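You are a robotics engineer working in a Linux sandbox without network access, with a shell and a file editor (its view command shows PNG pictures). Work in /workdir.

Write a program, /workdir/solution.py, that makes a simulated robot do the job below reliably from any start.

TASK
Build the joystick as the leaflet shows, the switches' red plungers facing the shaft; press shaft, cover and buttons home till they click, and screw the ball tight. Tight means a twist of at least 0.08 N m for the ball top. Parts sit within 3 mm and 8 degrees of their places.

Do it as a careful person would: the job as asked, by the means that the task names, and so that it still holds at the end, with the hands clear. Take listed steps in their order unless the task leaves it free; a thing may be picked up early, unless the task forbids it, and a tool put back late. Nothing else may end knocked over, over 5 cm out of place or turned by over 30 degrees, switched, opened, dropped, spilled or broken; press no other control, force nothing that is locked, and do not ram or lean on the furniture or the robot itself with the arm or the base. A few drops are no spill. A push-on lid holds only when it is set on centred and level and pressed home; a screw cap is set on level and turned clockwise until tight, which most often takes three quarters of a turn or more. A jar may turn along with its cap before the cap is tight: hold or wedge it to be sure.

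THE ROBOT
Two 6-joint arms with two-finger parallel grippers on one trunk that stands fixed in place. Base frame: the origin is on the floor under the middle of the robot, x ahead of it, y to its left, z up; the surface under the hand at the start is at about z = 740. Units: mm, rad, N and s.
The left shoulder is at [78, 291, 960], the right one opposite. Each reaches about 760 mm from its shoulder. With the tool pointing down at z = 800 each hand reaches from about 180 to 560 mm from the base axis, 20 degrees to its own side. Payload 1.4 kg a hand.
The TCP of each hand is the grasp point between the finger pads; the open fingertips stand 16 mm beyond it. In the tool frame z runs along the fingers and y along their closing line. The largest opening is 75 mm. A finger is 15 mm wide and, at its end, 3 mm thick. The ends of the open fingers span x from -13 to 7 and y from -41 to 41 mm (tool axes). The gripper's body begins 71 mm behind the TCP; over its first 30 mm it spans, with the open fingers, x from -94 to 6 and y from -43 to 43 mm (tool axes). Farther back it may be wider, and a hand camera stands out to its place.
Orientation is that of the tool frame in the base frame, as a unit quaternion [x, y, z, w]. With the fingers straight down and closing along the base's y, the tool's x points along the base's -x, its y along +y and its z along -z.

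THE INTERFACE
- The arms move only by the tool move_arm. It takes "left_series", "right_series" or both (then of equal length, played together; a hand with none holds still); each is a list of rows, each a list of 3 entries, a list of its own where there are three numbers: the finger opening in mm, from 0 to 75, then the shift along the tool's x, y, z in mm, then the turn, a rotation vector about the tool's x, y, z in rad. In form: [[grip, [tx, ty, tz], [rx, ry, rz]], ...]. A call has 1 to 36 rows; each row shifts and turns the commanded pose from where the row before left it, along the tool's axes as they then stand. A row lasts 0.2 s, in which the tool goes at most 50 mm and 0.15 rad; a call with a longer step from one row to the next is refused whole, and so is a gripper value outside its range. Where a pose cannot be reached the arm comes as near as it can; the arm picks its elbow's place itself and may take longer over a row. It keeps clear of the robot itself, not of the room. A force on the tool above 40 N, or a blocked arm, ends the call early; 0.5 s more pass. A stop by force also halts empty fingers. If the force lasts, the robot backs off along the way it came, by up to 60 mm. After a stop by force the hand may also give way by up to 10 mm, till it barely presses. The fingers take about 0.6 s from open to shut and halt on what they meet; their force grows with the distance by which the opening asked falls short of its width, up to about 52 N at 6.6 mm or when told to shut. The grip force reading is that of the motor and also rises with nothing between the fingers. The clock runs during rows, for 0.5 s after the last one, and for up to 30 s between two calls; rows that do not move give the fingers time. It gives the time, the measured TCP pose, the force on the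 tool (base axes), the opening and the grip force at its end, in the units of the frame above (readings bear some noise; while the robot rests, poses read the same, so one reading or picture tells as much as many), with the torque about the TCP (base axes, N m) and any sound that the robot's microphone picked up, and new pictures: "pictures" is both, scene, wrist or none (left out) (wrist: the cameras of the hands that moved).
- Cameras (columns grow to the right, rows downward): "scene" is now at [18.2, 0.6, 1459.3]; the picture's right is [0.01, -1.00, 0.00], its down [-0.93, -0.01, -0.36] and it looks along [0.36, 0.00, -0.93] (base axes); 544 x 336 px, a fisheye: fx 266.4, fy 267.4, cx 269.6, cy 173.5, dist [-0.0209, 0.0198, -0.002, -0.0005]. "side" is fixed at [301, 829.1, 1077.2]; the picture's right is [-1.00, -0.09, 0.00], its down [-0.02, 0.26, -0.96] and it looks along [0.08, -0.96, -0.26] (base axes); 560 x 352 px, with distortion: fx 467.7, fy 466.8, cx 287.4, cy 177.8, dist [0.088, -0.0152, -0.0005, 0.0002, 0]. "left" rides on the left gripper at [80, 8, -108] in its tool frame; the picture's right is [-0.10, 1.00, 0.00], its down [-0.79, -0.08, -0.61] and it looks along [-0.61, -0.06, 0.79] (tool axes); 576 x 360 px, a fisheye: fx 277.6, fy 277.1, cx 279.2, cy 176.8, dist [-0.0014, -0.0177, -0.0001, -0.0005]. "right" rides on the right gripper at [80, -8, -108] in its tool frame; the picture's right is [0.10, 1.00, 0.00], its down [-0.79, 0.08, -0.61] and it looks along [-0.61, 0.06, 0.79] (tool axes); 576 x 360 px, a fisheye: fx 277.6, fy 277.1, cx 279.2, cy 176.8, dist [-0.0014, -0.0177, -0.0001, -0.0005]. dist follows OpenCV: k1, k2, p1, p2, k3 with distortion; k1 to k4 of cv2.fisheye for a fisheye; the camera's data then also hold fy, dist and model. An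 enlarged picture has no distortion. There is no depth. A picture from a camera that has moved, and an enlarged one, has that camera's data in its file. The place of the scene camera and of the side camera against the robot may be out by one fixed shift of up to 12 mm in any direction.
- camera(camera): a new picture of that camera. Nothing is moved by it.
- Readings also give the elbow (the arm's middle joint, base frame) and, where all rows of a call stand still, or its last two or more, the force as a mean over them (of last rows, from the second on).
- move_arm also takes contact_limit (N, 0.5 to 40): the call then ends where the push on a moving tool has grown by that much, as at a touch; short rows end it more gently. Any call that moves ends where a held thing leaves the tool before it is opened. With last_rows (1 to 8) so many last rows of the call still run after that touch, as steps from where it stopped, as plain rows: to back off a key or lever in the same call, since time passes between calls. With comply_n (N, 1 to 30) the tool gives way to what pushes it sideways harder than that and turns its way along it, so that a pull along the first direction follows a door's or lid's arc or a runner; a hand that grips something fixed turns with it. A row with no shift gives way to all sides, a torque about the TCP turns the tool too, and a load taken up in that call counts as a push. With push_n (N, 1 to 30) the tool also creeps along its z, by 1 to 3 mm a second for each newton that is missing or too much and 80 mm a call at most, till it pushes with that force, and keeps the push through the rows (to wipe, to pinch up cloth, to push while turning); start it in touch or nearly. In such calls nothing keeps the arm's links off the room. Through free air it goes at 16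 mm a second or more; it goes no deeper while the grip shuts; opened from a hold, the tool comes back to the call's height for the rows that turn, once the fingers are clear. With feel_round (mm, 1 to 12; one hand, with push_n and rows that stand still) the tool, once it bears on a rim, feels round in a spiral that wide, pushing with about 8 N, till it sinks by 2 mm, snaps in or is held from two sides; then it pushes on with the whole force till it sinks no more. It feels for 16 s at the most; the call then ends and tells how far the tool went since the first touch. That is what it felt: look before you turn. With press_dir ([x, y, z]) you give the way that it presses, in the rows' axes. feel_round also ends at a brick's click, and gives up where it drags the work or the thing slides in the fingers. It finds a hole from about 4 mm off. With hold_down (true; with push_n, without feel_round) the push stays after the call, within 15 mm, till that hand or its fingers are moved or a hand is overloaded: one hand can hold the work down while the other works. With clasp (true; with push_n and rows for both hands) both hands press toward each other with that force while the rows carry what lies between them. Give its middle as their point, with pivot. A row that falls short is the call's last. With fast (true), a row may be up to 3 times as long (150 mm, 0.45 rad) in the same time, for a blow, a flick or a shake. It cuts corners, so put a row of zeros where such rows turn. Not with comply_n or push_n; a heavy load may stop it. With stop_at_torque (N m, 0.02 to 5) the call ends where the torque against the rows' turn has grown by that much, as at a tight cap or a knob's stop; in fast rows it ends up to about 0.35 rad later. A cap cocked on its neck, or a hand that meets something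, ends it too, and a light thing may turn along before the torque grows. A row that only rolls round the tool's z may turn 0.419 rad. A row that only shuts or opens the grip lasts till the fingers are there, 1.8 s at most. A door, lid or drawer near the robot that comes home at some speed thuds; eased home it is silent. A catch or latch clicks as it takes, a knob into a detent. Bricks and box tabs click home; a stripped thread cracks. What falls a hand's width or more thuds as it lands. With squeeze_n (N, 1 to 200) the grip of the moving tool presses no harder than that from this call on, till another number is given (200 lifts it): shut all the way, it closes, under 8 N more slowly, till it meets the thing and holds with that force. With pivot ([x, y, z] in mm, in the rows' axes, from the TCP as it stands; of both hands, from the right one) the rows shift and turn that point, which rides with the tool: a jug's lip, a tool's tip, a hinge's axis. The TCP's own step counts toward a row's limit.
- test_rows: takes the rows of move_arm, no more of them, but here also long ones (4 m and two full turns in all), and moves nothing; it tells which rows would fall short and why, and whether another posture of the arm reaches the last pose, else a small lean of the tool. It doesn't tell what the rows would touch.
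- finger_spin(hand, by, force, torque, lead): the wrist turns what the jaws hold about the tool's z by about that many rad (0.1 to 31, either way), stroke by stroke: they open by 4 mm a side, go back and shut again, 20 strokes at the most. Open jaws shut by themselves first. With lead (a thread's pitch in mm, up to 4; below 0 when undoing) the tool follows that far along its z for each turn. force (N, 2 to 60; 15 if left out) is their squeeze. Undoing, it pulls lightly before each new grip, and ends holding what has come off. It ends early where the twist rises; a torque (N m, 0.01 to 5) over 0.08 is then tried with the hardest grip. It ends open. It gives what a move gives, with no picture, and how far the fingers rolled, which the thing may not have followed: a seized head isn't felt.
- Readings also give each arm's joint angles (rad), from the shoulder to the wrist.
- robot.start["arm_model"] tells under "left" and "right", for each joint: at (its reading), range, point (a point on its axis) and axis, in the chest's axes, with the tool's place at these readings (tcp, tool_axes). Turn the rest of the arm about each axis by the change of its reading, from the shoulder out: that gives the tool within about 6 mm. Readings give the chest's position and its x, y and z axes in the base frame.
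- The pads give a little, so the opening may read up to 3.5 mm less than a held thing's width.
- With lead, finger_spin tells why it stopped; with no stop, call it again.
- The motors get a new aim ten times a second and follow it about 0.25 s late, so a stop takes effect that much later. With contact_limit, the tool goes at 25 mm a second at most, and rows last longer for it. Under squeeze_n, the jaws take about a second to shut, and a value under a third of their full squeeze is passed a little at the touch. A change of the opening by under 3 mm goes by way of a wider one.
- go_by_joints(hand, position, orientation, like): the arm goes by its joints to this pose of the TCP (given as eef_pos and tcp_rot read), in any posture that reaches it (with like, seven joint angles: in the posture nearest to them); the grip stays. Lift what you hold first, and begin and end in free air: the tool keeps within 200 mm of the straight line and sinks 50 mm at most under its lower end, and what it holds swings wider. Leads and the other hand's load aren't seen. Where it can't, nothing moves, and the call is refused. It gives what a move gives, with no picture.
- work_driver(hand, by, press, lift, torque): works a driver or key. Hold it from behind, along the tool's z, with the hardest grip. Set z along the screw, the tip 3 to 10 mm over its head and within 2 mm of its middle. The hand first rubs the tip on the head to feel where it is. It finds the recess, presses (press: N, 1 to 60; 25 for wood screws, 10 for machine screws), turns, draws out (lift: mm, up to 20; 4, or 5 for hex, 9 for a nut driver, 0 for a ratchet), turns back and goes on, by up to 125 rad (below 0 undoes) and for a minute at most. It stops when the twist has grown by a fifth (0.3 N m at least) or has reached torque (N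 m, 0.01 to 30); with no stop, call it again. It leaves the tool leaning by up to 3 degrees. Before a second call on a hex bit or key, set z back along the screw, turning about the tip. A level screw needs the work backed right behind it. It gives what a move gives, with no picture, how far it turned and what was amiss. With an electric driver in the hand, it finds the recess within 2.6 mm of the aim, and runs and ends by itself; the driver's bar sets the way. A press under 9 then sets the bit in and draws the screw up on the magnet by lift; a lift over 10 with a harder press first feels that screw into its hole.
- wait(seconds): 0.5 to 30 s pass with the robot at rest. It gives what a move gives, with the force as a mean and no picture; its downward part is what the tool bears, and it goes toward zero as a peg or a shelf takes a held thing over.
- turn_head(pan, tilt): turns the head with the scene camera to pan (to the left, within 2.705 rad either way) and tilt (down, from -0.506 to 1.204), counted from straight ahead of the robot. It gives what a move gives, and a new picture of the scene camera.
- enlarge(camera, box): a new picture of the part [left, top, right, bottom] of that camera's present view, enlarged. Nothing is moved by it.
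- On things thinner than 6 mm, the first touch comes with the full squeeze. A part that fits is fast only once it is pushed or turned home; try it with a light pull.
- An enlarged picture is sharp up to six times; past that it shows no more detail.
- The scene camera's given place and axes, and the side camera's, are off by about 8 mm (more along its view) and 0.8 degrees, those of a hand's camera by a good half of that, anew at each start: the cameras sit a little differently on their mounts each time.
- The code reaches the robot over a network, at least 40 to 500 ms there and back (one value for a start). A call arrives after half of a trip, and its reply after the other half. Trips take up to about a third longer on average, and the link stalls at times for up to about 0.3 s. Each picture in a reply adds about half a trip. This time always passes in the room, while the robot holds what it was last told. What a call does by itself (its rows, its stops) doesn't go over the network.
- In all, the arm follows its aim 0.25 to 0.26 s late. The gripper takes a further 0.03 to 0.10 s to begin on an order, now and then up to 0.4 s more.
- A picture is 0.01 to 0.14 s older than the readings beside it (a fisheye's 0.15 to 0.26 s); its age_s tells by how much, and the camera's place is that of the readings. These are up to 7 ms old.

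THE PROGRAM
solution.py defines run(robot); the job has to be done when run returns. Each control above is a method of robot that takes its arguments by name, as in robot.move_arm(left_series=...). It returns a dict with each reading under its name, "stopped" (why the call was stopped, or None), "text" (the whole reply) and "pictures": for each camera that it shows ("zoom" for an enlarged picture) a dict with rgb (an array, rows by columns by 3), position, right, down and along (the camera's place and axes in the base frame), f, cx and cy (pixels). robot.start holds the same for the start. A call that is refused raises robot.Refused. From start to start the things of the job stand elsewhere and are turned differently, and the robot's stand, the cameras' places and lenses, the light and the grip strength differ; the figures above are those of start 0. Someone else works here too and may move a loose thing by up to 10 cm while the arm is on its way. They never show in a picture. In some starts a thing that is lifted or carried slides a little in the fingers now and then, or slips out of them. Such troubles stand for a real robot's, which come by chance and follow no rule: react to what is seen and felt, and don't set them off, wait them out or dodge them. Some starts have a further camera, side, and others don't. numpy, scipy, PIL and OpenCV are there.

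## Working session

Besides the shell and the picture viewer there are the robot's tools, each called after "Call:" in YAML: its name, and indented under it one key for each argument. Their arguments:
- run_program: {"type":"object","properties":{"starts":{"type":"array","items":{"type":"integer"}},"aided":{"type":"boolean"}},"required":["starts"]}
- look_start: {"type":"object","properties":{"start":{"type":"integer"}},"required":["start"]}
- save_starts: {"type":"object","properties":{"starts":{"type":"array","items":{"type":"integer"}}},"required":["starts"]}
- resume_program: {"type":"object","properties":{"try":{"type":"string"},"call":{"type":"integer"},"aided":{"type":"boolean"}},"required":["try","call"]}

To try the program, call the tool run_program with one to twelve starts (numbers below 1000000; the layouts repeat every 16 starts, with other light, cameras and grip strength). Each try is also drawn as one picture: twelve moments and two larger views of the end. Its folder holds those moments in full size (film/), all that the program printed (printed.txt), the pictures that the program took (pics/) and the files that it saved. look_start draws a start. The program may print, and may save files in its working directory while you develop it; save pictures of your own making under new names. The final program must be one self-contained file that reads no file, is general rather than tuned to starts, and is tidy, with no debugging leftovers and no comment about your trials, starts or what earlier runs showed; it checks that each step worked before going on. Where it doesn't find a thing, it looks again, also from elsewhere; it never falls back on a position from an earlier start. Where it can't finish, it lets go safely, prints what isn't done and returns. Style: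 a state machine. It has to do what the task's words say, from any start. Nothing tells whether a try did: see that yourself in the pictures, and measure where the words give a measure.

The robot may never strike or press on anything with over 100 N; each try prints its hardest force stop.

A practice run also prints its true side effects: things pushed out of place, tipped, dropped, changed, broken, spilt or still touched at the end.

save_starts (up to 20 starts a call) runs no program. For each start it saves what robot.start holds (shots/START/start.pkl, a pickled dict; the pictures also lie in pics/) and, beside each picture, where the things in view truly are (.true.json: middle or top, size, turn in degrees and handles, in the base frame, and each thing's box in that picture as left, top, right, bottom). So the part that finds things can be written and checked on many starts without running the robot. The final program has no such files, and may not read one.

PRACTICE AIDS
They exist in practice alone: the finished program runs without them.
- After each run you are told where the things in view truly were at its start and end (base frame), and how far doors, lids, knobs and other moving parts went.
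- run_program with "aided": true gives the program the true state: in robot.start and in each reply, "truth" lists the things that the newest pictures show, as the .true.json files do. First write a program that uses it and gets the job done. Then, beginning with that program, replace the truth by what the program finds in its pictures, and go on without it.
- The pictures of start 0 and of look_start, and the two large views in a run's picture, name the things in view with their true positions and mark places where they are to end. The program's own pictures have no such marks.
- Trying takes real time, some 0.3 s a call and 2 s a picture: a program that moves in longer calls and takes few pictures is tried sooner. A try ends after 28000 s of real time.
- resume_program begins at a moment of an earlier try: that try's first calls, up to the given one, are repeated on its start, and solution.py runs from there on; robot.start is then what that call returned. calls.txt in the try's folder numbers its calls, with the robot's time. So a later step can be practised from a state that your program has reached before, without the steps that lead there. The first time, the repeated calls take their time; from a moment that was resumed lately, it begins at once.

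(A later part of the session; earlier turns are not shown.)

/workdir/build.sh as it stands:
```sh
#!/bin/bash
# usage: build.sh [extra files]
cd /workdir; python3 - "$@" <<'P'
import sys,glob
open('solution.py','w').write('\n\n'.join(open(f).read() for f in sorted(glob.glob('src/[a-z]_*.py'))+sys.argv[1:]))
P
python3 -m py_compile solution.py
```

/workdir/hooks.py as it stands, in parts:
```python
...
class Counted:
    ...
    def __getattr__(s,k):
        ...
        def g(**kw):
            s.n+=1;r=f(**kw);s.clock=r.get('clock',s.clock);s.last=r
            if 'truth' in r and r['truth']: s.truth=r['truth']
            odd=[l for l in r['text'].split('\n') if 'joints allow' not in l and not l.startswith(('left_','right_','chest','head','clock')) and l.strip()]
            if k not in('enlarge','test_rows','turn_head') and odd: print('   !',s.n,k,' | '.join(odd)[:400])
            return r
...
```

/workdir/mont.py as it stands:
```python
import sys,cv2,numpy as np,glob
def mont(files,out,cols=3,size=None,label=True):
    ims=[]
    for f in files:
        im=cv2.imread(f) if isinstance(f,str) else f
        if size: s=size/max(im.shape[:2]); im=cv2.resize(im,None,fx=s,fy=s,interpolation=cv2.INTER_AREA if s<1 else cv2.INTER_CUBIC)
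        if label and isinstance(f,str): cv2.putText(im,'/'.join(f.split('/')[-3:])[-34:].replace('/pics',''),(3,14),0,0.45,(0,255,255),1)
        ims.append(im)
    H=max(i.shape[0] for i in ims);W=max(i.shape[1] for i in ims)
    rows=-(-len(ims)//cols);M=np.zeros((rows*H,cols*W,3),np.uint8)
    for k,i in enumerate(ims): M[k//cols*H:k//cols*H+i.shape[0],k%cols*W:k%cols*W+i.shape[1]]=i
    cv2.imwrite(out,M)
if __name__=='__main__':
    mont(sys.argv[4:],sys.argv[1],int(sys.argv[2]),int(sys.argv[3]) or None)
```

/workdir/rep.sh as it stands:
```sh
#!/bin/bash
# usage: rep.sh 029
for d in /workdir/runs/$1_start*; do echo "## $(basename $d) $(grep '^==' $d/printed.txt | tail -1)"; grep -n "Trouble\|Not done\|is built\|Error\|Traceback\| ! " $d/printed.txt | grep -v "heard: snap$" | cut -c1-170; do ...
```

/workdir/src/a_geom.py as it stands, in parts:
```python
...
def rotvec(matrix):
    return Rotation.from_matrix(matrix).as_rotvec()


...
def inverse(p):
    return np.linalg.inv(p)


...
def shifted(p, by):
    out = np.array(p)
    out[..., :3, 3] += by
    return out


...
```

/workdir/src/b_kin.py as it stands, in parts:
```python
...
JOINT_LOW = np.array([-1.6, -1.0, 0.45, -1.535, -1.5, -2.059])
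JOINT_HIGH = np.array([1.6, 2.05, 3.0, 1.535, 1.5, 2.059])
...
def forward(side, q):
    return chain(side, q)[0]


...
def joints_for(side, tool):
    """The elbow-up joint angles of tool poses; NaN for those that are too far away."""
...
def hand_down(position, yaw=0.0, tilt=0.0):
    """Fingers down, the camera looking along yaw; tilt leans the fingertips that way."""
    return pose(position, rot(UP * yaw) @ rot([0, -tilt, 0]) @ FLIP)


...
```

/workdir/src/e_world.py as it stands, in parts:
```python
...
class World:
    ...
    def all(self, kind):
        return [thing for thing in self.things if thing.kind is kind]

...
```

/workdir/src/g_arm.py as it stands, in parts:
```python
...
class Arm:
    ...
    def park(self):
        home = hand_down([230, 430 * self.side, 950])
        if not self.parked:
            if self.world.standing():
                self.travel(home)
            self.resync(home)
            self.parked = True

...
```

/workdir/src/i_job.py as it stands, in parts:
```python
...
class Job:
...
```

Call:
run_program:
  starts: [64,65,69,76]
  aided: true

```text
start 64: the program ran to its end; ended at 286 s after 111 calls; force stops 0; side effects: none; picture: runs/030_start64/film.png
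truly, at the start (base frame, mm): joystick base middle [356.0, 22.0, 756.0], turned -113.0 degrees; micro switch middle [246.0, -57.0, 745.0], turned 68.0 degrees; micro switch middle [225.0, -131.0, 745.0], turned 61.0 degrees; micro switch middle [498.0, 88.0, 745.0], turned 84.0 degrees; micro switch middle [212.0, 12.0, 745.0], turned -93.0 degrees; actuator ring middle [476.0, -25.0, 746.0], turned -29.0 degrees; dust sleeve middle [334.0, -97.0, 756.0], turned -6.0 degrees; steel shaft middle [411.0, -91.0, 791.0], turned -89.0 degrees; joystick cover middle [430.0, 205.0, 764.0], turned 142.0 degrees; fire button middle [231.0, 74.0, 754.0], turned -118.0 degrees; fire button middle [248.0, 221.0, 754.0], turned -172.0 degrees; ball top middle [296.0, -184.0, 757.0], turned 57.0 degrees; parts holder middle [412.0, -118.0, 748.0], turned -89.0 degrees; address label middle [463.0, 385.0, 815.0], turned -90.0 degrees; label feeder middle [507.0, 385.0, 777.0], turned -90.0 degrees; leaflet middle [657.0, 70.0, 873.0], turned -96.0 degrees
truly, at the end (base frame, mm): joystick base middle [356.0, 22.0, 756.0], turned -113.0 degrees; micro switch middle [359.0, -4.0, 769.0], turned 157.0 degrees; micro switch middle [351.0, 28.0, 769.0], turned 66.0 degrees; micro switch middle [391.0, 4.0, 769.0], turned -113.0 degrees; micro switch middle [212.0, 12.0, 745.0], turned -93.0 degrees; actuator ring middle [476.0, -25.0, 746.0], turned -29.0 degrees; dust sleeve middle [334.0, -97.0, 756.0], turned -6.0 degrees; steel shaft middle [411.0, -91.0, 791.0], turned -89.0 degrees; joystick cover middle [430.0, 205.0, 764.0], turned 142.0 degrees; fire button middle [231.0, 74.0, 754.0], turned -118.0 degrees; fire button middle [248.0, 221.0, 754.0], turned -172.0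 degrees; ball top middle [296.0, -184.0, 757.0], turned 57.0 degrees; parts holder middle [412.0, -118.0, 748.0], turned -89.0 degrees; leaflet middle [657.0, 70.0, 873.0], turned -96.0 degrees; address label middle [463.0, 385.0, 815.0], turned -90.0 degrees
truly, parts that move: brown mailer right inner wall turns from 90 (shut) to 0 (open) degrees: 0 at the start, 0 to 0 on the way, 0 at the end; brown mailer right wall top turns from 90 (shut) to 0 (open) degrees: 0 at the start, 0 to 0 on the way, 0 at the end; brown mailer right front ear turns from 90 (shut) to 0 (open) degrees: -0 at the start, -0 to -0 on the way, -0 at the end; brown mailer right outer wall turns from 90 (shut) to 0 (open) degrees: -0 at the start, -0 to -0 on the way, -0 at the end

start 65: the program ran to its end; ended at 1330 s after 500 calls; force stops 0; side effects: none; picture: runs/030_start65/film.png
truly, at the start (base frame, mm): joystick base middle [365.0, 106.0, 756.0], turned 95.0 degrees; micro switch middle [481.0, 120.0, 745.0], turned -99.0 degrees; micro switch middle [277.0, -183.0, 745.0], turned 161.0 degrees; micro switch middle [224.0, 42.0, 745.0], turned 11.0 degrees; micro switch middle [421.0, -18.0, 745.0], turned -95.0 degrees; actuator ring middle [358.0, -162.0, 746.0], turned -29.0 degrees; dust sleeve middle [475.0, -62.0, 756.0], turned -105.0 degrees; steel shaft middle [367.0, -1.0, 791.0], turned -94.0 degrees; joystick cover middle [499.0, 247.0, 764.0], turned -6.0 degrees; fire button middle [234.0, 172.0, 754.0], turned 147.0 degrees; fire button middle [247.0, 238.0, 754.0], turned -52.0 degrees; ball top middle [292.0, 5.0, 757.0], turned 34.0 degrees; parts holder middle [365.0, -28.0, 748.0], turned -94.0 degrees; address label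 middle [463.0, 435.0, 815.0], turned -90.0 degrees; label feeder middle [507.0, 435.0, 777.0], turned -90.0 degrees; leaflet middle [710.0, 114.0, 873.0], turned -99.0 degrees
truly, at the end (base frame, mm): joystick base middle [366.0, 106.0, 756.0], turned 92.0 degrees; micro switch middle [373.0, 104.0, 769.0], turned -88.0 degrees; micro switch middle [327.0, 108.0, 769.0], turned 92.0 degrees; micro switch middle [348.0, 83.0, 769.0], turned -178.0 degrees; micro switch middle [352.0, 129.0, 769.0], turned 2.0 degrees; actuator ring middle [350.0, 106.0, 770.0], turned 92.0 degrees; dust sleeve middle [350.0, 106.0, 817.0], turned 2.0 degrees; steel shaft middle [350.0, 106.0, 797.0], turned -88.0 degrees; joystick cover middle [366.0, 106.0, 777.0], turned 92.0 degrees; fire button middle [411.0, 86.0, 783.0], turned -166.0 degrees; fire button middle [409.0, 130.0, 783.0], turned -36.0 degrees; ball top middle [350.0, 106.0, 851.0], turned 80.0 degrees; brown mailer right inner wall middle [324.0, 556.0, 741.0], turned to 0.0 degrees (shut 90.0, open 0.0); address label middle [463.0, 435.0, 815.0], turned -90.0 degrees; brown mailer right wall top middle [324.0, 585.0, 741.0], turned to 0.0 degrees (shut 90.0, open 0.0); brown mailer right front ear middle [247.0, 623.0, 741.0], turned to -0.0 degrees (shut 90.0, open 0.0)
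truly, parts that move: brown mailer right inner wall turns from 90 (shut) to 0 (open) degrees: 0 at the start, 0 to 0 on the way, 0 at the end; brown mailer right wall top turns from 90 (shut) to 0 (open) degrees: 0 at the start, 0 to 0 on the way, 0 at the end; brown mailer right front ear turns from 90 (shut) to 0 (open) degrees: -0 at the start, -0 to -0 on the way, -0 at the end

start 69: the program ran to its end; ended at 1272 s after 501 calls; force stops 0; side effects: none; picture: runs/030_start69/film.png
truly, at the start (base frame, mm): joystick base middle [354.0, -82.0, 756.0], turned -90.0 degrees; micro switch middle [242.0, -109.0, 745.0], turned -54.0 degrees; micro switch middle [488.0, -127.0, 745.0], turned -92.0 degrees; micro switch middle [479.0, -50.0, 745.0], turned 124.0 degrees; micro switch middle [245.0, -307.0, 745.0], turned -126.0 degrees; actuator ring middle [238.0, -224.0, 746.0], turned 55.0 degrees; dust sleeve middle [321.0, -314.0, 756.0], turned 18.0 degrees; steel shaft middle [432.0, -186.0, 791.0], turned -87.0 degrees; joystick cover middle [434.0, 70.0, 764.0], turned -123.0 degrees; fire button middle [301.0, 63.0, 754.0], turned -62.0 degrees; fire button middle [245.0, 46.0, 754.0], turned -40.0 degrees; ball top middle [366.0, -212.0, 757.0], turned -29.0 degrees; parts holder middle [434.0, -213.0, 748.0], turned -87.0 degrees; address label middle [463.0, 285.0, 815.0], turned -90.0 degrees; label feeder middle [507.0, 285.0, 777.0], turned -90.0 degrees; brown mailer right inner wall middle [324.0, 406.0, 741.0], turned to 0.0 degrees (shut 90.0, open 0.0)
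truly, at the end (base frame, mm): joystick base middle [354.0, -82.0, 756.0], turned -92.0 degrees; micro switch middle [348.0, -79.0, 769.0], turned 86.0 degrees; micro switch middle [374.0, -60.0, 769.0], turned -3.0 degrees; micro switch middle [393.0, -87.0, 769.0], turned -93.0 degrees; micro switch middle [366.0, -106.0, 769.0], turned 179.0 degrees; actuator ring middle [370.0, -83.0, 770.0], turned 37.0 degrees; dust sleeve middle [370.0, -83.0, 817.0], turned 46.0 degrees; steel shaft middle [370.0, -83.0, 797.0], turned -95.0 degrees; joystick cover middle [354.0, -82.0, 777.0], turned -92.0 degrees; fire button middle [311.0, -58.0, 783.0], turned -79.0 degrees; fire button middle [309.0, -102.0, 783.0], turned -72.0 degrees; ball top middle [370.0, -83.0, 851.0], turned 14.0 degrees; brown mailer right front ear middle [247.0, 473.0, 741.0], turned to -0.0 degrees (shut 90.0, open 0.0); brown mailer right wall top middle [324.0, 435.0, 741.0], turned to 0.0 degrees (shut 90.0, open 0.0); brown mailer right inner wall middle [324.0, 406.0, 741.0], turned to 0.0 degrees (shut 90.0, open 0.0); brown mailer right outer wall middle [324.0, 465.0, 741.0], turned to -0.0 degrees (shut 90.0, open 0.0)
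truly, parts that move: brown mailer right inner wall turns from 90 (shut) to 0 (open) degrees: 0 at the start, 0 to 0 on the way, 0 at the end; brown mailer right front ear turns from 90 (shut) to 0 (open) degrees: -0 at the start, -0 to -0 on the way, -0 at the end; brown mailer right wall top turns from 90 (shut) to 0 (open) degrees: 0 at the start, 0 to 0 on the way, 0 at the end; brown mailer right outer wall turns from 90 (shut) to 0 (open) degrees: -0 at the start, -0 to -0 on the way, -0 at the end

start 76: the program ran to its end; ended at 1551 s after 713 calls; force stops 0; side effects: none; picture: runs/030_start76/film.png
truly, at the start (base frame, mm): joystick base middle [587.0, 123.0, 756.0], turned 83.0 degrees; micro switch middle [427.0, 67.0, 745.0], turned 79.0 degrees; micro switch middle [471.0, 194.0, 745.0], turned -52.0 degrees; micro switch middle [380.0, 125.0, 745.0], turned -3.0 degrees; micro switch middle [511.0, -21.0, 745.0], turned -136.0 degrees; actuator ring middle [468.0, 135.0, 746.0], turned -129.0 degrees; dust sleeve middle [443.0, -127.0, 756.0], turned -105.0 degrees; steel shaft middle [670.0, 2.0, 791.0], turned -98.0 degrees; joystick cover middle [483.0, 340.0, 764.0], turned -64.0 degrees; fire button middle [373.0, 9.0, 754.0], turned 142.0 degrees; fire button middle [479.0, 38.0, 754.0], turned -73.0 degrees; ball top middle [606.0, 257.0, 757.0], turned 141.0 degrees; brown mailer right front ear middle [397.0, 673.0, 741.0], turned to -0.0 degrees (shut 90.0, open 0.0); brown mailer right inner wall middle [474.0, 606.0, 741.0], turned to 0.0 degrees (shut 90.0, open 0.0); brown mailer right wall top middle [474.0, 635.0, 741.0], turned to 0.0 degrees (shut 90.0, open 0.0); brown mailer right outer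 wall middle [474.0, 665.0, 741.0], turned to -0.0 degrees (shut 90.0, open 0.0)
truly, at the end (base frame, mm): joystick base middle [580.0, 129.0, 756.0], turned 81.0 degrees; micro switch middle [543.0, 138.0, 769.0], turned 81.0 degrees; micro switch middle [587.0, 125.0, 769.0], turned -99.0 degrees; micro switch middle [571.0, 153.0, 769.0], turned -9.0 degrees; micro switch middle [558.0, 109.0, 769.0], turned 171.0 degrees; actuator ring middle [565.0, 131.0, 770.0], turned -123.0 degrees; dust sleeve middle [564.0, 131.0, 817.0], turned -83.0 degrees; steel shaft middle [564.0, 132.0, 797.0], turned -100.0 degrees; joystick cover middle [580.0, 129.0, 777.0], turned 81.0 degrees; fire button middle [627.0, 144.0, 783.0], turned 162.0 degrees; fire button middle [620.0, 100.0, 783.0], turned 82.0 degrees; ball top middle [564.0, 132.0, 851.0], turned 81.0 degrees; brown mailer right front ear middle [397.0, 673.0, 741.0], turned to -0.0 degrees (shut 90.0, open 0.0); brown mailer right inner wall middle [474.0, 606.0, 741.0], turned to 0.0 degrees (shut 90.0, open 0.0); brown mailer right wall top middle [474.0, 635.0, 741.0], turned to 0.0 degrees (shut 90.0, open 0.0); brown mailer right outer wall middle [474.0, 665.0, 741.0], turned to -0.0 degrees (shut 90.0, open 0.0)
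truly, parts that move: brown mailer right front ear turns from 90 (shut) to 0 (open) degrees: -0 at the start, -0 to -0 on the way, -0 at the end; brown mailer right inner wall turns from 90 (shut) to 0 (open) degrees: 0 at the start, 0 to 0 on the way, 0 at the end; brown mailer right wall top turns from 90 (shut) to 0 (open) degrees: 0 at the start, 0 to 0 on the way, 0 at the end; brown mailer right outer wall turns from 90 (shut) to 0 (open) degrees: -0 at the start, -0 to -0 on the way, -0 at the end
```

```bash
cd /workdir
./rep.sh 030; for s in 65 69 76; do grep -h "pull\|stroke \|tight\|seated ball" runs/030_start$s/printed.txt | cut -c1-150; grep "turned" runs/030_start$s/printed.txt | tail -3 | cut -c1-150; done
```

```text
## 030_start64 == finish call 110 clock 285 real 332
115:   ! 100 move_arm left hand out of reach, approached as far as the arm can: row 1 (row 1: the arm would meet the robot's body; short by 5.0 mm and 0.017 rad)
116:Trouble in fetch: the arm fell short
119:   ! 103 move_arm left hand out of reach, approached as far as the arm can: row 1 (row 1: the arm would meet the robot's body; short by 11.0 mm and 0.035 rad)
120:Trouble in recover: the arm fell short
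123:   ! 106 move_arm left hand out of reach, approached as far as the arm can: row 1 (row 1: the arm would meet the robot's body; short by 13.0 mm and 0.035 rad)
124:Trouble in recover: the arm fell short
127:   ! 107 move_arm left hand out of reach, approached as far as the arm can: row 1 (row 1: the arm would meet the robot's body; short by 14.0 mm and 0.035 rad)
128:Trouble in recover: the arm fell short
131:   ! 108 move_arm left hand out of reach, approached as far as the arm can: row 1 (row 1: the arm would meet the robot's body; short by 15.0 mm and 0.035 rad)
132:Trouble in recover: the arm fell short
135:   ! 109 move_arm left hand out of reach, approached as far as the arm can: row 1 (row 1: the arm would meet the robot's body; short by 14.0 mm and 0.035 rad)
136:Trouble in recover: the arm fell short
139:   ! 110 move_arm left hand out of reach, approached as far as the arm can: row 1 (row 1: the arm would meet the robot's body; short by 14.0 mm and 0.035 rad)
140:Trouble in recover: the arm fell short
143:   ! 111 move_arm left hand out of reach, approached as far as the arm can: row 1 (row 1: the arm would meet the robot's body; short by 15.0 mm and 0.035 rad)
144:Trouble in finish: the arm fell short
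145:Not done: switch 4, shaft, ring, cover, button 1, button 2, sleeve, ball
## 030_start65 == finish call 498 clock 1320 real 1930
381:The joystick is built.
## 030_start69 == finish call 499 clock 1261 real 1853
71:Trouble in fetch: the switch is not where it was
393:The joystick is built.
## 030_start76 == finish call 709 clock 1539 real 2465
11:Trouble in sight: the base is not where it was
19:Trouble in sight: the base is not where it was
27:Trouble in sight: the base is not where it was
248:   ! 227 move_arm heard: snap | stops so far: 1 | stopped in row 9 (left hand): the arm was blocked; the commanded pose is now the measured one
249:Trouble in lower: stopped in row 9 (left hand): the arm was blocked; the commanded pose is now the measured one
252:   ! 228 move_arm stops so far: 1
253:   ! 229 move_arm stops so far: 1
254:   ! 230 move_arm stops so far: 1
256:   ! 231 move_arm stops so far: 1
258:   ! 232 move_arm stops so far: 1
259:   ! 233 go_by_joints stops so far: 1
266:   ! 241 move_arm stops so far: 1
268:   ! 243 move_arm stops so far: 1
270:   ! 245 move_arm stops so far: 1
272:   ! 246 move_arm stops so far: 1
274:   ! 247 move_arm stops so far: 1
276:   ! 248 move_arm stops so far: 1
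278:   ! 249 move_arm stops so far: 1
282:   ! 251 move_arm stops so far: 1
286:   ! 253 move_arm stops so far: 1
290:   ! 255 move_arm stops so far: 1
295:   ! 257 move_arm stops so far: 1
296:   ! 258 move_arm stops so far: 1
299:   ! 259 move_arm stops so far: 1
303:   ! 261 move_arm stops so far: 1
307:   ! 263 move_arm stops so far: 1
312:   ! 265 move_arm stops so far: 1
313:   ! 266 move_arm stops so far: 1
316:   ! 267 move_arm stops so far: 1
318:   ! 268 move_arm stops so far: 1
319:   ! 269 move_arm stops so far: 1
320:   ! 270 move_arm stops so far: 1
329:   ! 272 move_arm stops so far: 1
331:   ! 274 move_arm stops so far: 1
333:   ! 276 move_arm stops so far: 1
335:   ! 277 move_arm stops so far: 1
337:   ! 278 move_arm stops so far: 1
339:   ! 279 move_arm stops so far: 1
341:   ! 280 move_arm stops so far: 1
343:   ! 281 move_arm stops so far: 1
345:   ! 283 move_arm stops so far: 1
346:   ! 284 move_arm stops so far: 1
347:   ! 285 move_arm stops so far: 1
348:   ! 286 move_arm stops so far: 1
349:   ! 287 move_arm stops so far: 1
354:   ! 289 move_arm stops so far: 1
356:   ! 291 move_arm stops so far: 1
358:   ! 293 move_arm stops so far: 1
360:   ! 294 move_arm stops so far: 1
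362:   ! 295 move_arm stops so far: 1
365:   ! 296 move_arm stops so far: 1
368:   ! 298 move_arm stops so far: 1
370:   ! 299 move_arm stops so far: 1
374:   ! 301 move_arm stops so far: 1
378:   ! 303 move_arm stops so far: 1
383:   ! 305 move_arm stops so far: 1
384:   ! 306 move_arm stops so far: 1
387:   ! 307 move_arm stops so far: 1
392:   ! 309 move_arm stops so far: 1
393:   ! 310 move_arm stops so far: 1
396:   ! 311 move_arm stops so far: 1
397:   ! 312 move_arm stops so far: 1
399:   ! 313 move_arm heard: snap | stops so far: 1
402:   ! 314 move_arm stops so far: 1
403:   ! 315 move_arm stops so far: 1
404:   ! 316 move_arm stops so far: 1
410:   ! 317 move_arm stops so far: 1
412:   ! 319 move_arm stops so far: 1
414:   ! 321 move_arm stops so far: 1
416:   ! 322 move_arm stops so far: 1
418:   ! 323 move_arm stops so far: 1
420:   ! 324 move_arm stops so far: 1
422:   ! 325 move_arm stops so far: 1
426:   ! 327 move_arm stops so far: 1
431:   ! 329 move_arm stops so far: 1
432:   ! 330 move_arm stops so far: 1
435:   ! 331 move_arm stops so far: 1
437:   ! 332 move_arm stops so far: 1
438:   ! 333 move_arm stops so far: 1
439:   ! 334 move_arm stops so far: 1
441:   ! 335 move_arm stops so far: 1
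442:   ! 336 move_arm stops so far: 1
443:   ! 337 move_arm heard: snap | stops so far: 1
445:   ! 338 move_arm stops so far: 1
446:   ! 339 move_arm stops so far: 1
452:   ! 340 move_arm stops so far: 1
454:   ! 342 move_arm stops so far: 1
456:   ! 344 move_arm stops so far: 1
458:   ! 345 move_arm stops so far: 1
460:   ! 346 move_arm stops so far: 1
462:   ! 347 move_arm stops so far: 1
464:   ! 348 move_arm stops so far: 1
466:   ! 349 move_arm stops so far: 1
468:   ! 351 move_arm stops so far: 1
469:   ! 352 move_arm stops so far: 1
470:   ! 353 move_arm stops so far: 1
471:   ! 354 move_arm stops so far: 1
472:   ! 355 move_arm stops so far: 1
477:   ! 357 move_arm stops so far: 1
479:   ! 359 move_arm stops so far: 1
481:   ! 361 move_arm stops so far: 1
483:   ! 362 move_arm stops so far: 1
485:   ! 363 move_arm stops so far: 1
487:   ! 364 move_arm stops so far: 1
489:   ! 365 move_arm stops so far: 1
491:   ! 366 move_arm stops so far: 1
495:   ! 368 move_arm stops so far: 1
499:   ! 370 move_arm stops so far: 1
503:   ! 372 move_arm stops so far: 1
508:   ! 374 move_arm stops so far: 1
509:   ! 375 move_arm stops so far: 1
512:   ! 376 move_arm stops so far: 1
514:   ! 377 move_arm stops so far: 1
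515:   ! 378 move_arm stops so far: 1
516:   ! 379 move_arm stops so far: 1
518:   ! 380 move_arm stops so far: 1
519:   ! 381 move_arm stops so far: 1
520:   ! 382 move_arm heard: snap | stops so far: 1
522:   ! 383 move_arm stops so far: 1
523:   ! 384 move_arm stops so far: 1
529:   ! 385 move_arm stops so far: 1
531:   ! 387 move_arm stops so far: 1
533:   ! 389 move_arm stops so far: 1
535:   ! 390 move_arm stops so far: 1
537:   ! 391 move_arm stops so far: 1
539:   ! 392 move_arm stops so far: 1
541:   ! 393 move_arm stops so far: 1
543:   ! 394 move_arm stops so far: 1
547:   ! 396 move_arm stops so far: 1
552:   ! 398 move_arm stops so far: 1
553:   ! 399 move_arm stops so far: 1
556:   ! 400 move_arm stops so far: 1
561:   ! 402 move_arm stops so far: 1
562:   ! 403 move_arm stops so far: 1
565:   ! 404 move_arm stops so far: 1
566:   ! 405 move_arm stops so far: 1
572:   ! 407 move_arm stops so far: 1
573:   ! 408 move_arm stops so far: 1
574:   ! 409 move_arm stops so far: 1
583:   ! 411 move_arm stops so far: 1
585:   ! 413 move_arm stops so far: 1
587:   ! 415 move_arm stops so far: 1
589:   ! 416 move_arm stops so far: 1
591:   ! 417 move_arm stops so far: 1
593:   ! 418 move_arm stops so far: 1
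595:   ! 419 move_arm stops so far: 1
599:   ! 421 move_arm stops so far: 1
604:   ! 423 move_arm stops so far: 1
605:   ! 424 move_arm stops so far: 1
608:   ! 425 move_arm stops so far: 1
609:   ! 426 move_arm stops so far: 1
610:   ! 427 move_arm stops so far: 1
611:   ! 428 move_arm stops so far: 1
612:   ! 429 move_arm stops so far: 1
614:   ! 430 move_arm stops so far: 1
616:   ! 431 move_arm stops so far: 1
618:   ! 432 move_arm stops so far: 1
622:   ! 434 move_arm stops so far: 1
626:   ! 436 move_arm stops so far: 1
631:   ! 438 move_arm stops so far: 1
632:   ! 439 move_arm stops so far: 1
636:   ! 440 move_arm stops so far: 1
638:   ! 441 move_arm stops so far: 1
643:   ! 443 move_arm stops so far: 1
644:   ! 444 move_arm stops so far: 1
647:   ! 445 move_arm stops so far: 1
648:   ! 446 move_arm stops so far: 1
649:   ! 447 move_arm stops so far: 1
650:   ! 448 move_arm stops so far: 1
651:   ! 449 move_arm stops so far: 1
653:   ! 450 move_arm stops so far: 1
655:   ! 451 move_arm stops so far: 1
657:   ! 452 move_arm stops so far: 1
661:   ! 454 move_arm stops so far: 1
665:   ! 456 move_arm stops so far: 1
670:   ! 458 move_arm stops so far: 1
671:   ! 459 move_arm stops so far: 1
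674:   ! 460 move_arm stops so far: 1
675:   ! 461 move_arm stops so far: 1
676:   ! 462 move_arm stops so far: 1
677:   ! 463 move_arm stops so far: 1
678:   ! 464 move_arm stops so far: 1
680:   ! 465 move_arm stops so far: 1
681:   ! 466 move_arm stops so far: 1
682:   ! 467 move_arm stops so far: 1
684:   ! 468 move_arm stops so far: 1
690:   ! 471 move_arm stops so far: 1
691:   ! 472 move_arm stops so far: 1
692:   ! 473 move_arm stops so far: 1
693:   ! 474 move_arm stops so far: 1
694:   ! 475 move_arm stops so far: 1
695:   ! 476 move_arm stops so far: 1
696:   ! 477 move_arm stops so far: 1
698:   ! 478 move_arm stops so far: 1
699:   ! 479 move_arm stops so far: 1
700:   ! 480 move_arm stops so far: 1
703:   ! 482 move_arm stops so far: 1
704:   ! 483 move_arm stops so far: 1
705:   ! 484 move_arm stops so far: 1
706:   ! 485 move_arm stops so far: 1
707:   ! 486 move_arm stops so far: 1
708:   ! 487 move_arm stops so far: 1
709:   ! 488 move_arm stops so far: 1
711:   ! 489 move_arm stops so far: 1
712:   ! 490 move_arm stops so far: 1
713:   ! 491 move_arm stops so far: 1
716:   ! 493 move_arm stops so far: 1
717:   ! 494 move_arm stops so far: 1
718:   ! 495 move_arm stops so far: 1
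719:   ! 496 move_arm stops so far: 1
720:   ! 497 move_arm stops so far: 1
721:   ! 498 move_arm stops so far: 1
722:   ! 499 move_arm stops so far: 1
724:   ! 500 move_arm stops so far: 1
725:   ! 501 move_arm stops so far: 1
726:   ! 502 move_arm stops so far: 1
729:   ! 504 move_arm stops so far: 1
730:   ! 505 move_arm stops so far: 1
731:   ! 506 move_arm stops so far: 1
732:   ! 507 move_arm stops so far: 1
733:   ! 508 move_arm stops so far: 1
734:   ! 509 move_arm stops so far: 1
735:   ! 510 move_arm stops so far: 1
737:   ! 511 move_arm stops so far: 1
738:   ! 512 move_arm stops so far: 1
739:   ! 513 move_arm stops so far: 1
742:   ! 515 move_arm stops so far: 1
743:   ! 516 move_arm stops so far: 1
744:   ! 517 move_arm stops so far: 1
745:   ! 518 move_arm stops so far: 1
746:   ! 519 move_arm stops so far: 1
747:   ! 520 move_arm stops so far: 1
748:   ! 521 move_arm stops so far: 1
750:   ! 522 move_arm stops so far: 1
751:   ! 523 move_arm stops so far: 1
752:   ! 524 move_arm stops so far: 1
755:   ! 526 move_arm stops so far: 1
756:   ! 527 move_arm stops so far: 1
757:   ! 528 move_arm stops so far: 1
758:   ! 529 move_arm stops so far: 1
759:   ! 530 move_arm stops so far: 1
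760:   ! 531 move_arm stops so far: 1
761:   ! 532 move_arm stops so far: 1
763:   ! 533 move_arm stops so far: 1
764:   ! 534 move_arm stops so far: 1
765:   ! 535 move_arm stops so far: 1
768:   ! 537 move_arm stops so far: 1
769:   ! 538 move_arm stops so far: 1
770:   ! 539 move_arm stops so far: 1
771:   ! 540 move_arm stops so far: 1
772:   ! 541 move_arm stops so far: 1
773:   ! 542 move_arm stops so far: 1
774:   ! 543 move_arm stops so far: 1
776:   ! 544 move_arm stops so far: 1
777:   ! 545 move_arm stops so far: 1
778:   ! 546 move_arm stops so far: 1
781:   ! 548 move_arm stops so far: 1
782:   ! 549 move_arm stops so far: 1
783:   ! 550 move_arm stops so far: 1
784:   ! 551 move_arm stops so far: 1
785:   ! 552 move_arm stops so far: 1
786:   ! 553 move_arm stops so far: 1
787:   ! 554 move_arm stops so far: 1
789:   ! 555 move_arm stops so far: 1
790:   ! 556 move_arm stops so far: 1
791:   ! 557 move_arm stops so far: 1
794:   ! 559 move_arm stops so far: 1
795:   ! 560 move_arm stops so far: 1
796:   ! 561 move_arm stops so far: 1
797:   ! 562 move_arm stops so far: 1
798:   ! 563 move_arm stops so far: 1
799:   ! 564 move_arm stops so far: 1
800:   ! 565 move_arm stops so far: 1
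802:   ! 566 move_arm stops so far: 1
803:   ! 567 move_arm stops so far: 1
804:   ! 568 move_arm stops so far: 1
807:   ! 570 move_arm stops so far: 1
808:   ! 571 move_arm stops so far: 1
809:   ! 572 move_arm stops so far: 1
810:   ! 573 move_arm stops so far: 1
811:   ! 574 move_arm stops so far: 1
812:   ! 575 move_arm stops so far: 1
813:   ! 576 move_arm stops so far: 1
815:   ! 577 move_arm stops so far: 1
816:   ! 578 move_arm stops so far: 1
817:   ! 579 move_arm stops so far: 1
820:   ! 581 move_arm stops so far: 1
821:   ! 582 move_arm stops so far: 1
822:   ! 583 move_arm stops so far: 1
823:   ! 584 move_arm stops so far: 1
824:   ! 585 move_arm stops so far: 1
825:   ! 586 move_arm stops so far: 1
826:   ! 587 move_arm stops so far: 1
828:   ! 588 move_arm stops so far: 1
829:   ! 589 move_arm stops so far: 1
830:   ! 590 move_arm stops so far: 1
833:   ! 592 move_arm stops so far: 1
834:   ! 593 move_arm stops so far: 1
835:   ! 594 move_arm stops so far: 1
836:   ! 595 move_arm stops so far: 1
837:   ! 596 move_arm stops so far: 1
838:   ! 597 move_arm stops so far: 1
839:   ! 598 move_arm stops so far: 1
841:   ! 599 move_arm stops so far: 1
842:   ! 600 move_arm stops so far: 1
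843:   ! 601 move_arm stops so far: 1
846:   ! 603 move_arm stops so far: 1
847:   ! 604 move_arm stops so far: 1
848:   ! 605 move_arm stops so far: 1
849:   ! 606 move_arm stops so far: 1
850:   ! 607 move_arm stops so far: 1
851:   ! 608 move_arm stops so far: 1
852:   ! 609 move_arm stops so far: 1
854:   ! 610 move_arm stops so far: 1
855:   ! 611 move_arm stops so far: 1
856:   ! 612 move_arm stops so far: 1
859:   ! 614 move_arm stops so far: 1
860:   ! 615 move_arm stops so far: 1
861:   ! 616 move_arm stops so far: 1
862:   ! 617 move_arm stops so far: 1
863:   ! 618 move_arm stops so far: 1
864:   ! 619 move_arm stops so far: 1
865:   ! 620 move_arm stops so far: 1
867:   ! 621 move_arm stops so far: 1
868:   ! 622 move_arm stops so far: 1
869:   ! 623 move_arm stops so far: 1
872:   ! 625 move_arm stops so far: 1
873:   ! 626 move_arm stops so far: 1
874:   ! 627 move_arm stops so far: 1
875:   ! 628 move_arm stops so far: 1
876:   ! 629 move_arm stops so far: 1
877:   ! 630 move_arm stops so far: 1
878:   ! 631 move_arm stops so far: 1
880:   ! 632 move_arm stops so far: 1
881:   ! 633 move_arm stops so far: 1
882:   ! 634 move_arm stops so far: 1
885:   ! 636 move_arm stops so far: 1
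886:   ! 637 move_arm stops so far: 1
887:   ! 638 move_arm stops so far: 1
888:   ! 639 move_arm stops so far: 1
889:   ! 640 move_arm stops so far: 1
890:   ! 641 move_arm stops so far: 1
891:   ! 642 move_arm stops so far: 1
893:   ! 643 move_arm stops so far: 1
894:   ! 644 move_arm stops so far: 1
895:   ! 645 move_arm stops so far: 1
898:   ! 647 move_arm stops so far: 1
899:   ! 648 move_arm stops so far: 1
900:   ! 649 move_arm stops so far: 1
901:   ! 650 move_arm stops so far: 1
902:   ! 651 move_arm stops so far: 1
903:   ! 652 move_arm stops so far: 1
904:   ! 653 move_arm stops so far: 1
905:   ! 654 move_arm stops so far: 1
906:   ! 655 move_arm stops so far: 1
907:   ! 656 move_arm stops so far: 1
908:   ! 657 move_arm stops so far: 1
909:   ! 658 move_arm stops so far: 1
911:   ! 659 move_arm stops so far: 1
912:   ! 660 move_arm stops so far: 1
913:   ! 661 move_arm stops so far: 1
916:   ! 663 move_arm stops so far: 1
917:   ! 664 move_arm stops so far: 1
918:   ! 665 move_arm stops so far: 1
919:   ! 666 move_arm stops so far: 1
920:   ! 667 move_arm stops so far: 1
921:   ! 668 move_arm stops so far: 1
922:   ! 669 move_arm stops so far: 1
923:   ! 670 move_arm stops so far: 1
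924:   ! 671 move_arm stops so far: 1
925:   ! 672 move_arm stops so far: 1
926:   ! 673 move_arm stops so far: 1
927:   ! 674 move_arm stops so far: 1
929:   ! 675 move_arm stops so far: 1
930:   ! 676 move_arm stops so far: 1
931:   ! 677 move_arm stops so far: 1
934:   ! 679 move_arm stops so far: 1
935:   ! 680 move_arm stops so far: 1
936:   ! 681 move_arm stops so far: 1
937:   ! 682 move_arm stops so far: 1
938:   ! 683 move_arm stops so far: 1
939:   ! 684 move_arm stops so far: 1
940:   ! 685 move_arm stops so far: 1
941:   ! 686 move_arm stops so far: 1
942:   ! 687 move_arm stops so far: 1
943:   ! 688 move_arm stops so far: 1
944:   ! 689 move_arm stops so far: 1
945:   ! 690 move_arm stops so far: 1
947:   ! 691 move_arm stops so far: 1
948:   ! 692 move_arm stops so far: 1
949:   ! 693 move_arm stops so far: 1
952:   ! 695 move_arm stops so far: 1
953:   ! 696 move_arm stops so far: 1
954:   ! 697 move_arm stops so far: 1
955:   ! 698 move_arm stops so far: 1
956:   ! 699 move_arm stops so far: 1
957:   ! 700 move_arm stops so far: 1
958:   ! 701 move_arm stops so far: 1
959:   ! 702 move_arm stops so far: 1
960:   ! 703 move_arm stops so far: 1
961:   ! 704 move_arm stops so far: 1
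962:   ! 705 move_arm stops so far: 1
965:   ! 706 move_arm stops so far: 1
966:   ! 707 move_arm stops so far: 1
967:   ! 708 move_arm stops so far: 1
972:   ! 710 move_arm stops so far: 1
973:   ! 711 move_arm stops so far: 1
974:   ! 712 move_arm stops so far: 1
975:   ! 713 go_by_joints stops so far: 1
976:The joystick is built.
300 pull [-0.4  1.1  0.5] [ 1.2  0.1 -4.5]
304 stroke left -0.0 2.7
305 seated ball 0.93 107 [-0.5  0.6  7.1 -1.4 -1.2 -0. ]
494 tight 37.69 [ 8.  8.  6.  6. 11. 20. 31. 56.]
498 seated ball 0.91 107 [-0.1  0.7  0.8 -1.6 -0.2 -0. ]
445 turned 31.9 [2. 7. 2. 3. 7. 5. 8.] 33.5
465 turned 34.6 [7. 6. 3. 6. 7. 6. 6. 7. 5. 6. 6. 9. 5. 9.] 33.5
485 turned 37.3 [ 6.  6.  6.  3.  9.  8.  9. 10.  7.  8.  8.  6.  6. 11.] 32.9
300 pull [-0.8  0.1  0.4] [-1.5 -1.5 -4. ]
304 stroke right -0.0 2.7
305 seated ball 0.9 107 [-0.5 -0.4  3.4  1.  -1.2  0. ]
495 tight 37.88 [ 5.  6. 10.  2. 11. 10. 43. 58.]
499 seated ball 0.93 107 [ 0.5 -0.   0.5  0.   1.2 -0. ]
445 turned 31.9 [ 8.  6.  5. 10.  5.  7.  4.] 33.4
465 turned 34.6 [ 6.  7. 10. 10.  5.  6.  7.  9.  8.  6.  6.  9.  9.  7.] 33.1
485 turned 37.3 [ 7.  7. 10. 10.  5.  4.  8.  5.  5.  9.  5.  6. 10.  2.] 32.6
429 pull [3.2 0.8 6.4] [ 9.9 -1.1  1.4]
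449 pull [ 5.8 -2.1  6.6] [-4.6  0.1 -2.9]
464 pull [-0.9  0.4  0.6] [-6.2  1.  -3.2]
468 stroke left 0.55 1.9
469 seated ball 0.89 107 [-0.3  0.6  5.9 -1.3 -0.7  0. ]
705 tight 39.14 [11. 10.  9. 10. 15. 25. 46. 46.]
709 seated ball 0.83 107 [ 0.2  0.2 -0.6 -0.5  0.5  0. ]
658 turned 33.83 [14. 12. 10. 12. 10. 13. 11. 13.  9. 13.] 32.9
674 turned 35.72 [14.  6. 11. 12. 13.  9.  8.  4.  8. 11.] 33.2
690 turned 37.62 [12. 11. 10. 12.  8. 15. 12.  8.  8.  9.] 32.5
```

```bash
cd /workdir && sed -i "s/('left_','right_','chest','head','clock')/('left_','right_','chest','head','clock','stops so far')/" hooks.py && sed -i 's/| cut -c1-170; done/| grep -v "move_arm stops so far" | cut -c1-170 | head -${2:-10}; done/' rep.sh
sed -n 106,116p runs/030_start64/printed.txt | cut -c1-150; echo; sed -n 8,38p runs/030_start76/printed.txt | grep "see\|plan" | cut -c1-150; sed -n 232,248p runs/030_start76/printed.txt | cut -c1-150; echo; sed -n 67,82p runs/030_start69/printed.txt | grep "see\|plan"| cut -c1-150; python3 mont.py pics/m2.png 3 480 runs/030_start76/v02[3-9]_see.jpg runs/030_start76/v03[0-9]_see.jpg $(ls runs/030_start69/v06[0-9]_see.jpg runs/030_start69/v05[7-9]_see.jpg 2>/dev/null) runs/030_start76/v22[2-5]_see.jpg
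```

```text
== check call 96 clock 257 real 307
 97 see base 0.8 427 [ 0.4 -0.   0.  -0.1 -0.  -0.1]
 97 seated switch 0.84 337 [0.4 0.5 1.3 1.3 0.8 0. ]
== accept call 97 clock 257 real 312
   T ('k base', 356, 22, 756, -113, 0) ('switch', 359, -4, 769, 157, 0) ('switch', 351, 28, 769, 66, 0) ('switch', 391, 4, 769, -113, 0)
== choose call 97 clock 257 real 312
 97 plan switch 4 switch left (0, 2.1, 8) -0.2 6.21 [219.6  17.8 740. ] True 0.6
== fetch call 97 clock 257 real 314
 99 see switch 0.86 289 [-1.6 -4.5  3.  -0.  -0.2  0.7]
   ! 100 move_arm left hand out of reach, approached as far as the arm can: row 1 (row 1: the arm would meet the robot's body; short by 5.0 mm and 0.0
Trouble in fetch: the arm fell short

 19 see base 0.5 1024 [  0.2  14.5 -17.5   0.3   1.9  -0. ]
 30 see base 0.52 1024 [ -0.3  14.5 -16.5   0.6   2.    0. ]
 41 see base 0.51 1024 [  0.7  14.5 -17.    0.4   1.9   0. ]
 52 see base 0.78 995 [ -5.4  15.8 -11.9   1.8   2.5   1.1]
 56 see base 0.57 900 [-12.8  13.   10.6  -0.3   0.3   4.1]
 56 plan switch 1 switch left (-2.9, 0, 8) 0.55 3.67 [484.1 192.4 739.9] False 0.0
215 peck [ 2.7 -1.6 13.8 -0.4 -0.7 -0.3] [-1.1  0.9  3.8]
== align call 215 clock 473 real 696
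217 load shaft 0.66 0.68 0.66 152 [ 0.6  0.1 -0.   0.  -0.7 -0.1] [ 1.   0.1  0.4  2.2 -1.9  0.6]
217 see base 0.75 278 [-0.2 -1.2 -0.3 -0.  -0.1 -0.2]
217 hover [-0.1  0.2 14.2 -0.4 -0.4  0.1] [-0.3 -7.  -4.  -2.7  0.8  0.4]
== insert call 217 clock 475 real 705
219 peck [-0.5  1.2 12.4  0.  -0.2 -0. ] [-4.9  1.7  4.6]
== align call 219 clock 482 real 720
221 load shaft 0.66 0.66 0.66 152 [-0.1 -0.  -0.   0.  -0.2 -0.1] [ 0.2  0.1 -2.2  2.4  2.1  0.7]
221 see base 0.75 285 [ 0.6  1.1 -0.3 -0.1  0.   0.1]
221 hover [-1.4  0.  13.1  0.1  0.1 -0. ] [-1.3 -7.  -3.7 -3.4  0.8  1.1]
== insert call 221 clock 485 real 730
223 peck [-2.7 -0.6  6.4  0.1  0.6  0. ] [0.3 0.6 0.5]
== lower call 223 clock 492 real 748
225 press 4 [-1.1  0.2  2.9 -0.3  0.1  0. ] [-2.1  0.5  5. ]
226 press 8 [-2.6 -1.1  1.2 -0.2  0.4 -0.2] [-1.8 -0.1  7.2]
   ! 227 move_arm heard: snap | stops so far: 1 | stopped in row 9 (left hand): the arm was blocked; the commanded pose is now the measured one

 64 plan switch 3 switch right (0, 2.1, 8) -0.0 2.24 [ 502.9 -125.2  739.9] False 0.0
 66 see switch 0.0 304 [-0.   0.   0.  -0.   0.  -2.2]
 78 plan switch 3 switch right (0, 2.1, 8) -0.0 2.29 [490.7 -54.7 739.9] False 0.0
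 80 see switch 0.8 312 [ 0.8 -0.  -1.  -0.1 -0.1 -0.1]
 82 see switch 0.77 306 [ 0.7 -0.2  0.4  0.1  0.  -0.1][ WARN:0@0.028] global loadsave.cpp:275 findDecoder imread_('runs/030_start76/v02[3-9]_see.jpg'): can't open/read file: check file path/integrity
Traceback (most recent call last):
  File "/workdir/mont.py", line 14, in <module>
    mont(sys.argv[4:],sys.argv[1],int(sys.argv[2]),int(sys.argv[3]) or None)
    ~~~~^^^^^^^^^^^^^^^^^^^^^^^^^^^^^^^^^^^^^^^^^^^^^^^^^^^^^^^^^^^^^^^^^^^^
  File "/workdir/mont.py", line 6, in mont
    if size: s=size/max(im.shape[:2]); im=cv2.resize(im,None,fx=s,fy=s,interpolation=cv2.INTER_AREA if s<1 else cv2.INTER_CUBIC)
                        ^^^^^^^^
AttributeError: 'NoneType' object has no attribute 'shape'
```

View /workdir/pics/m2.png

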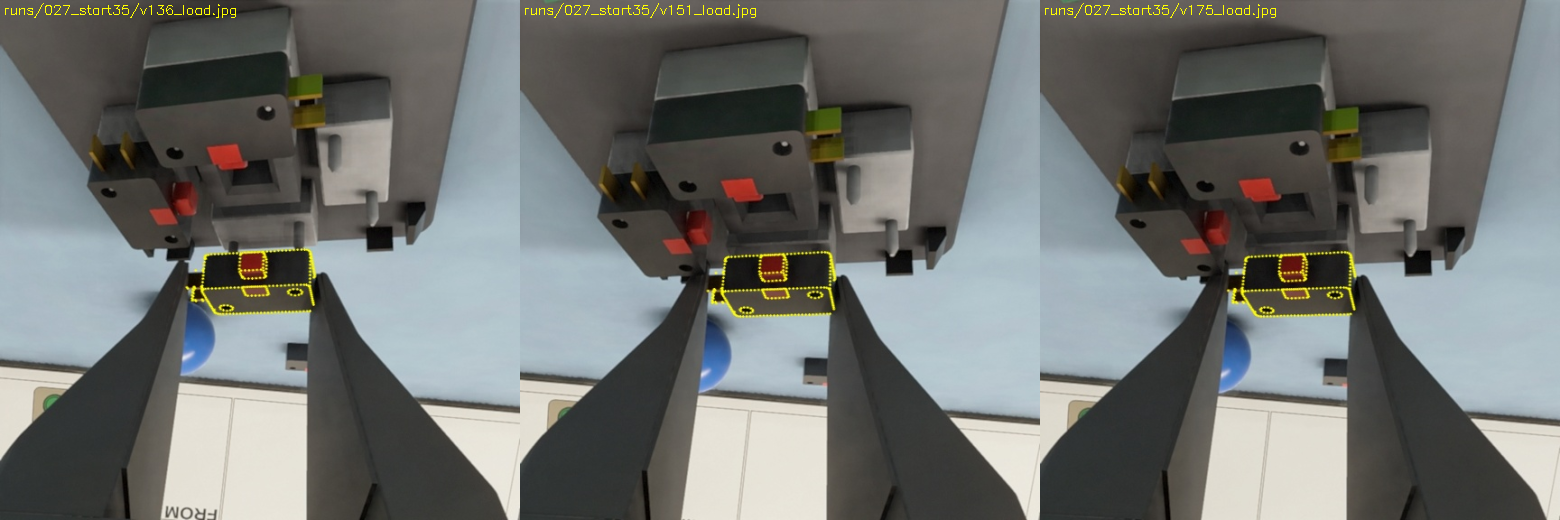

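```bash
cd /workdir && python3 mont.py pics/m2.png 4 400 runs/030_start76/v019_see.jpg runs/030_start76/v056_see.jpg runs/030_start76/v221_see.jpg runs/030_start69/v066_see.jpg; grep "   T" runs/030_start69/printed.txt | sed -n 3p | cut -c1-250
```

```text
   T ('k base', 354, -82, 756, -90, 0) ('switch', 347, -79, 769, 89, 0) ('switch', 493, -178, 745, -89, 0) ('switch', 479, -50, 745, 124, 0) ('switch', 367, -105, 769, -178, 0) ('r ring', 238, -224, 746, 55, 0) ('sleeve', 321, -314, 756, 18, 0) (' sh
```

View /workdir/pics/m2.png

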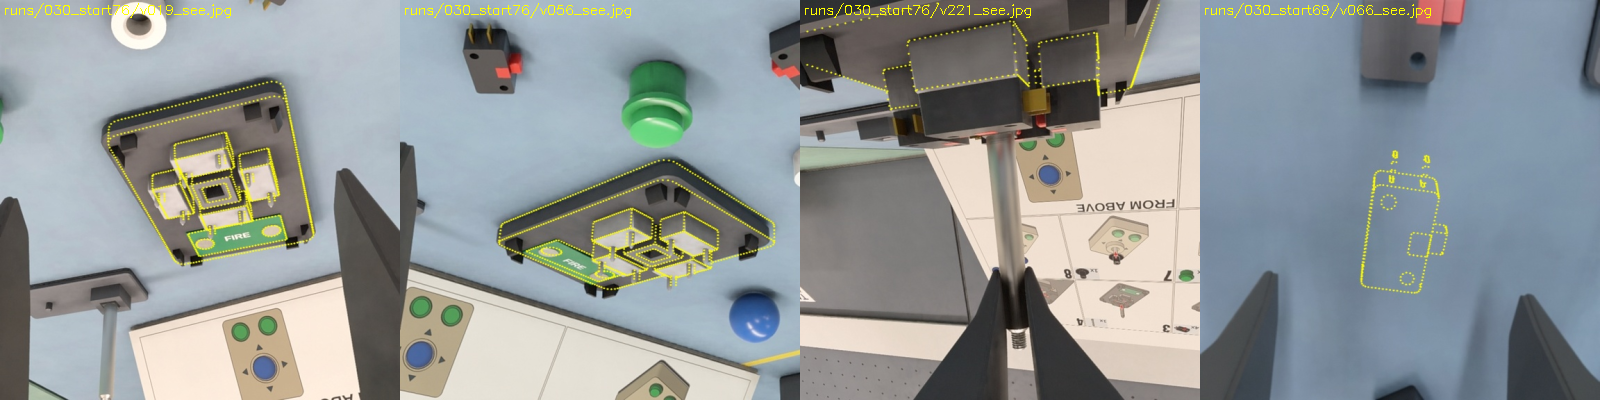

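```bash
cd /workdir && cat > go.py <<'E'
def run(robot):
    global R
    R=Counted(robot);job=Job(R)
    for a in job.arms.values(): a.park()
    rng=np.random.default_rng(1);out=[];t0=time.time()
    while len(out)<900 and time.time()-t0<700:
        arm=job.arms['left' if len(out)%3 else 'right']
        tool=hand_down([rng.uniform(180,330),arm.side*rng.uniform(-80,340),rng.choice([755,775,790,820,860,900])],rng.uniform(-math.pi,math.pi),rng.choice([0,0,0,0.2,-0.2,0.38,-0.37,0.55]))
        q=joints_for(arm.side,tool);stage=joints_for(arm.side,shifted(tool,[110,0,0]))
        if not all((np.minimum(x-JOINT_LOW,JOINT_HIGH-x)>0.06).all() for x in (q,stage)): continue
        w=(tool@[-44,0,-110,1])[0]
        if not 205<w<300: continue
        mid=joints_for(arm.side,hand_down([400,250*arm.side,900]))
        qs=[arm.aim,*np.linspace(arm.aim,mid,3)[1:],*np.linspace(mid,stage,5)[1:]]
        T=[forward(arm.side,x) for x in qs]+[tool]
        rows=[[75,(inverse(a)@b)[:3,3].tolist(),rotvec((inverse(a)@b)[:3,:3]).tolist()] for a,b in zip(T,T[1:])]
        try: r=R.test_rows(**{arm.hand+'_series':rows})
        except R.Refused as e: print(e);continue
        if len(out)<2: print({k:v for k,v in r.items() if k!='pictures'})
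        out.append((arm.side,tool,r['text']))
    pickle.dump(out,open('reach.pkl','wb'));print(len(out),time.time()-t0);print(' '*3000)
E
./build.sh hooks.py go.py
```

```text
(no output)
```

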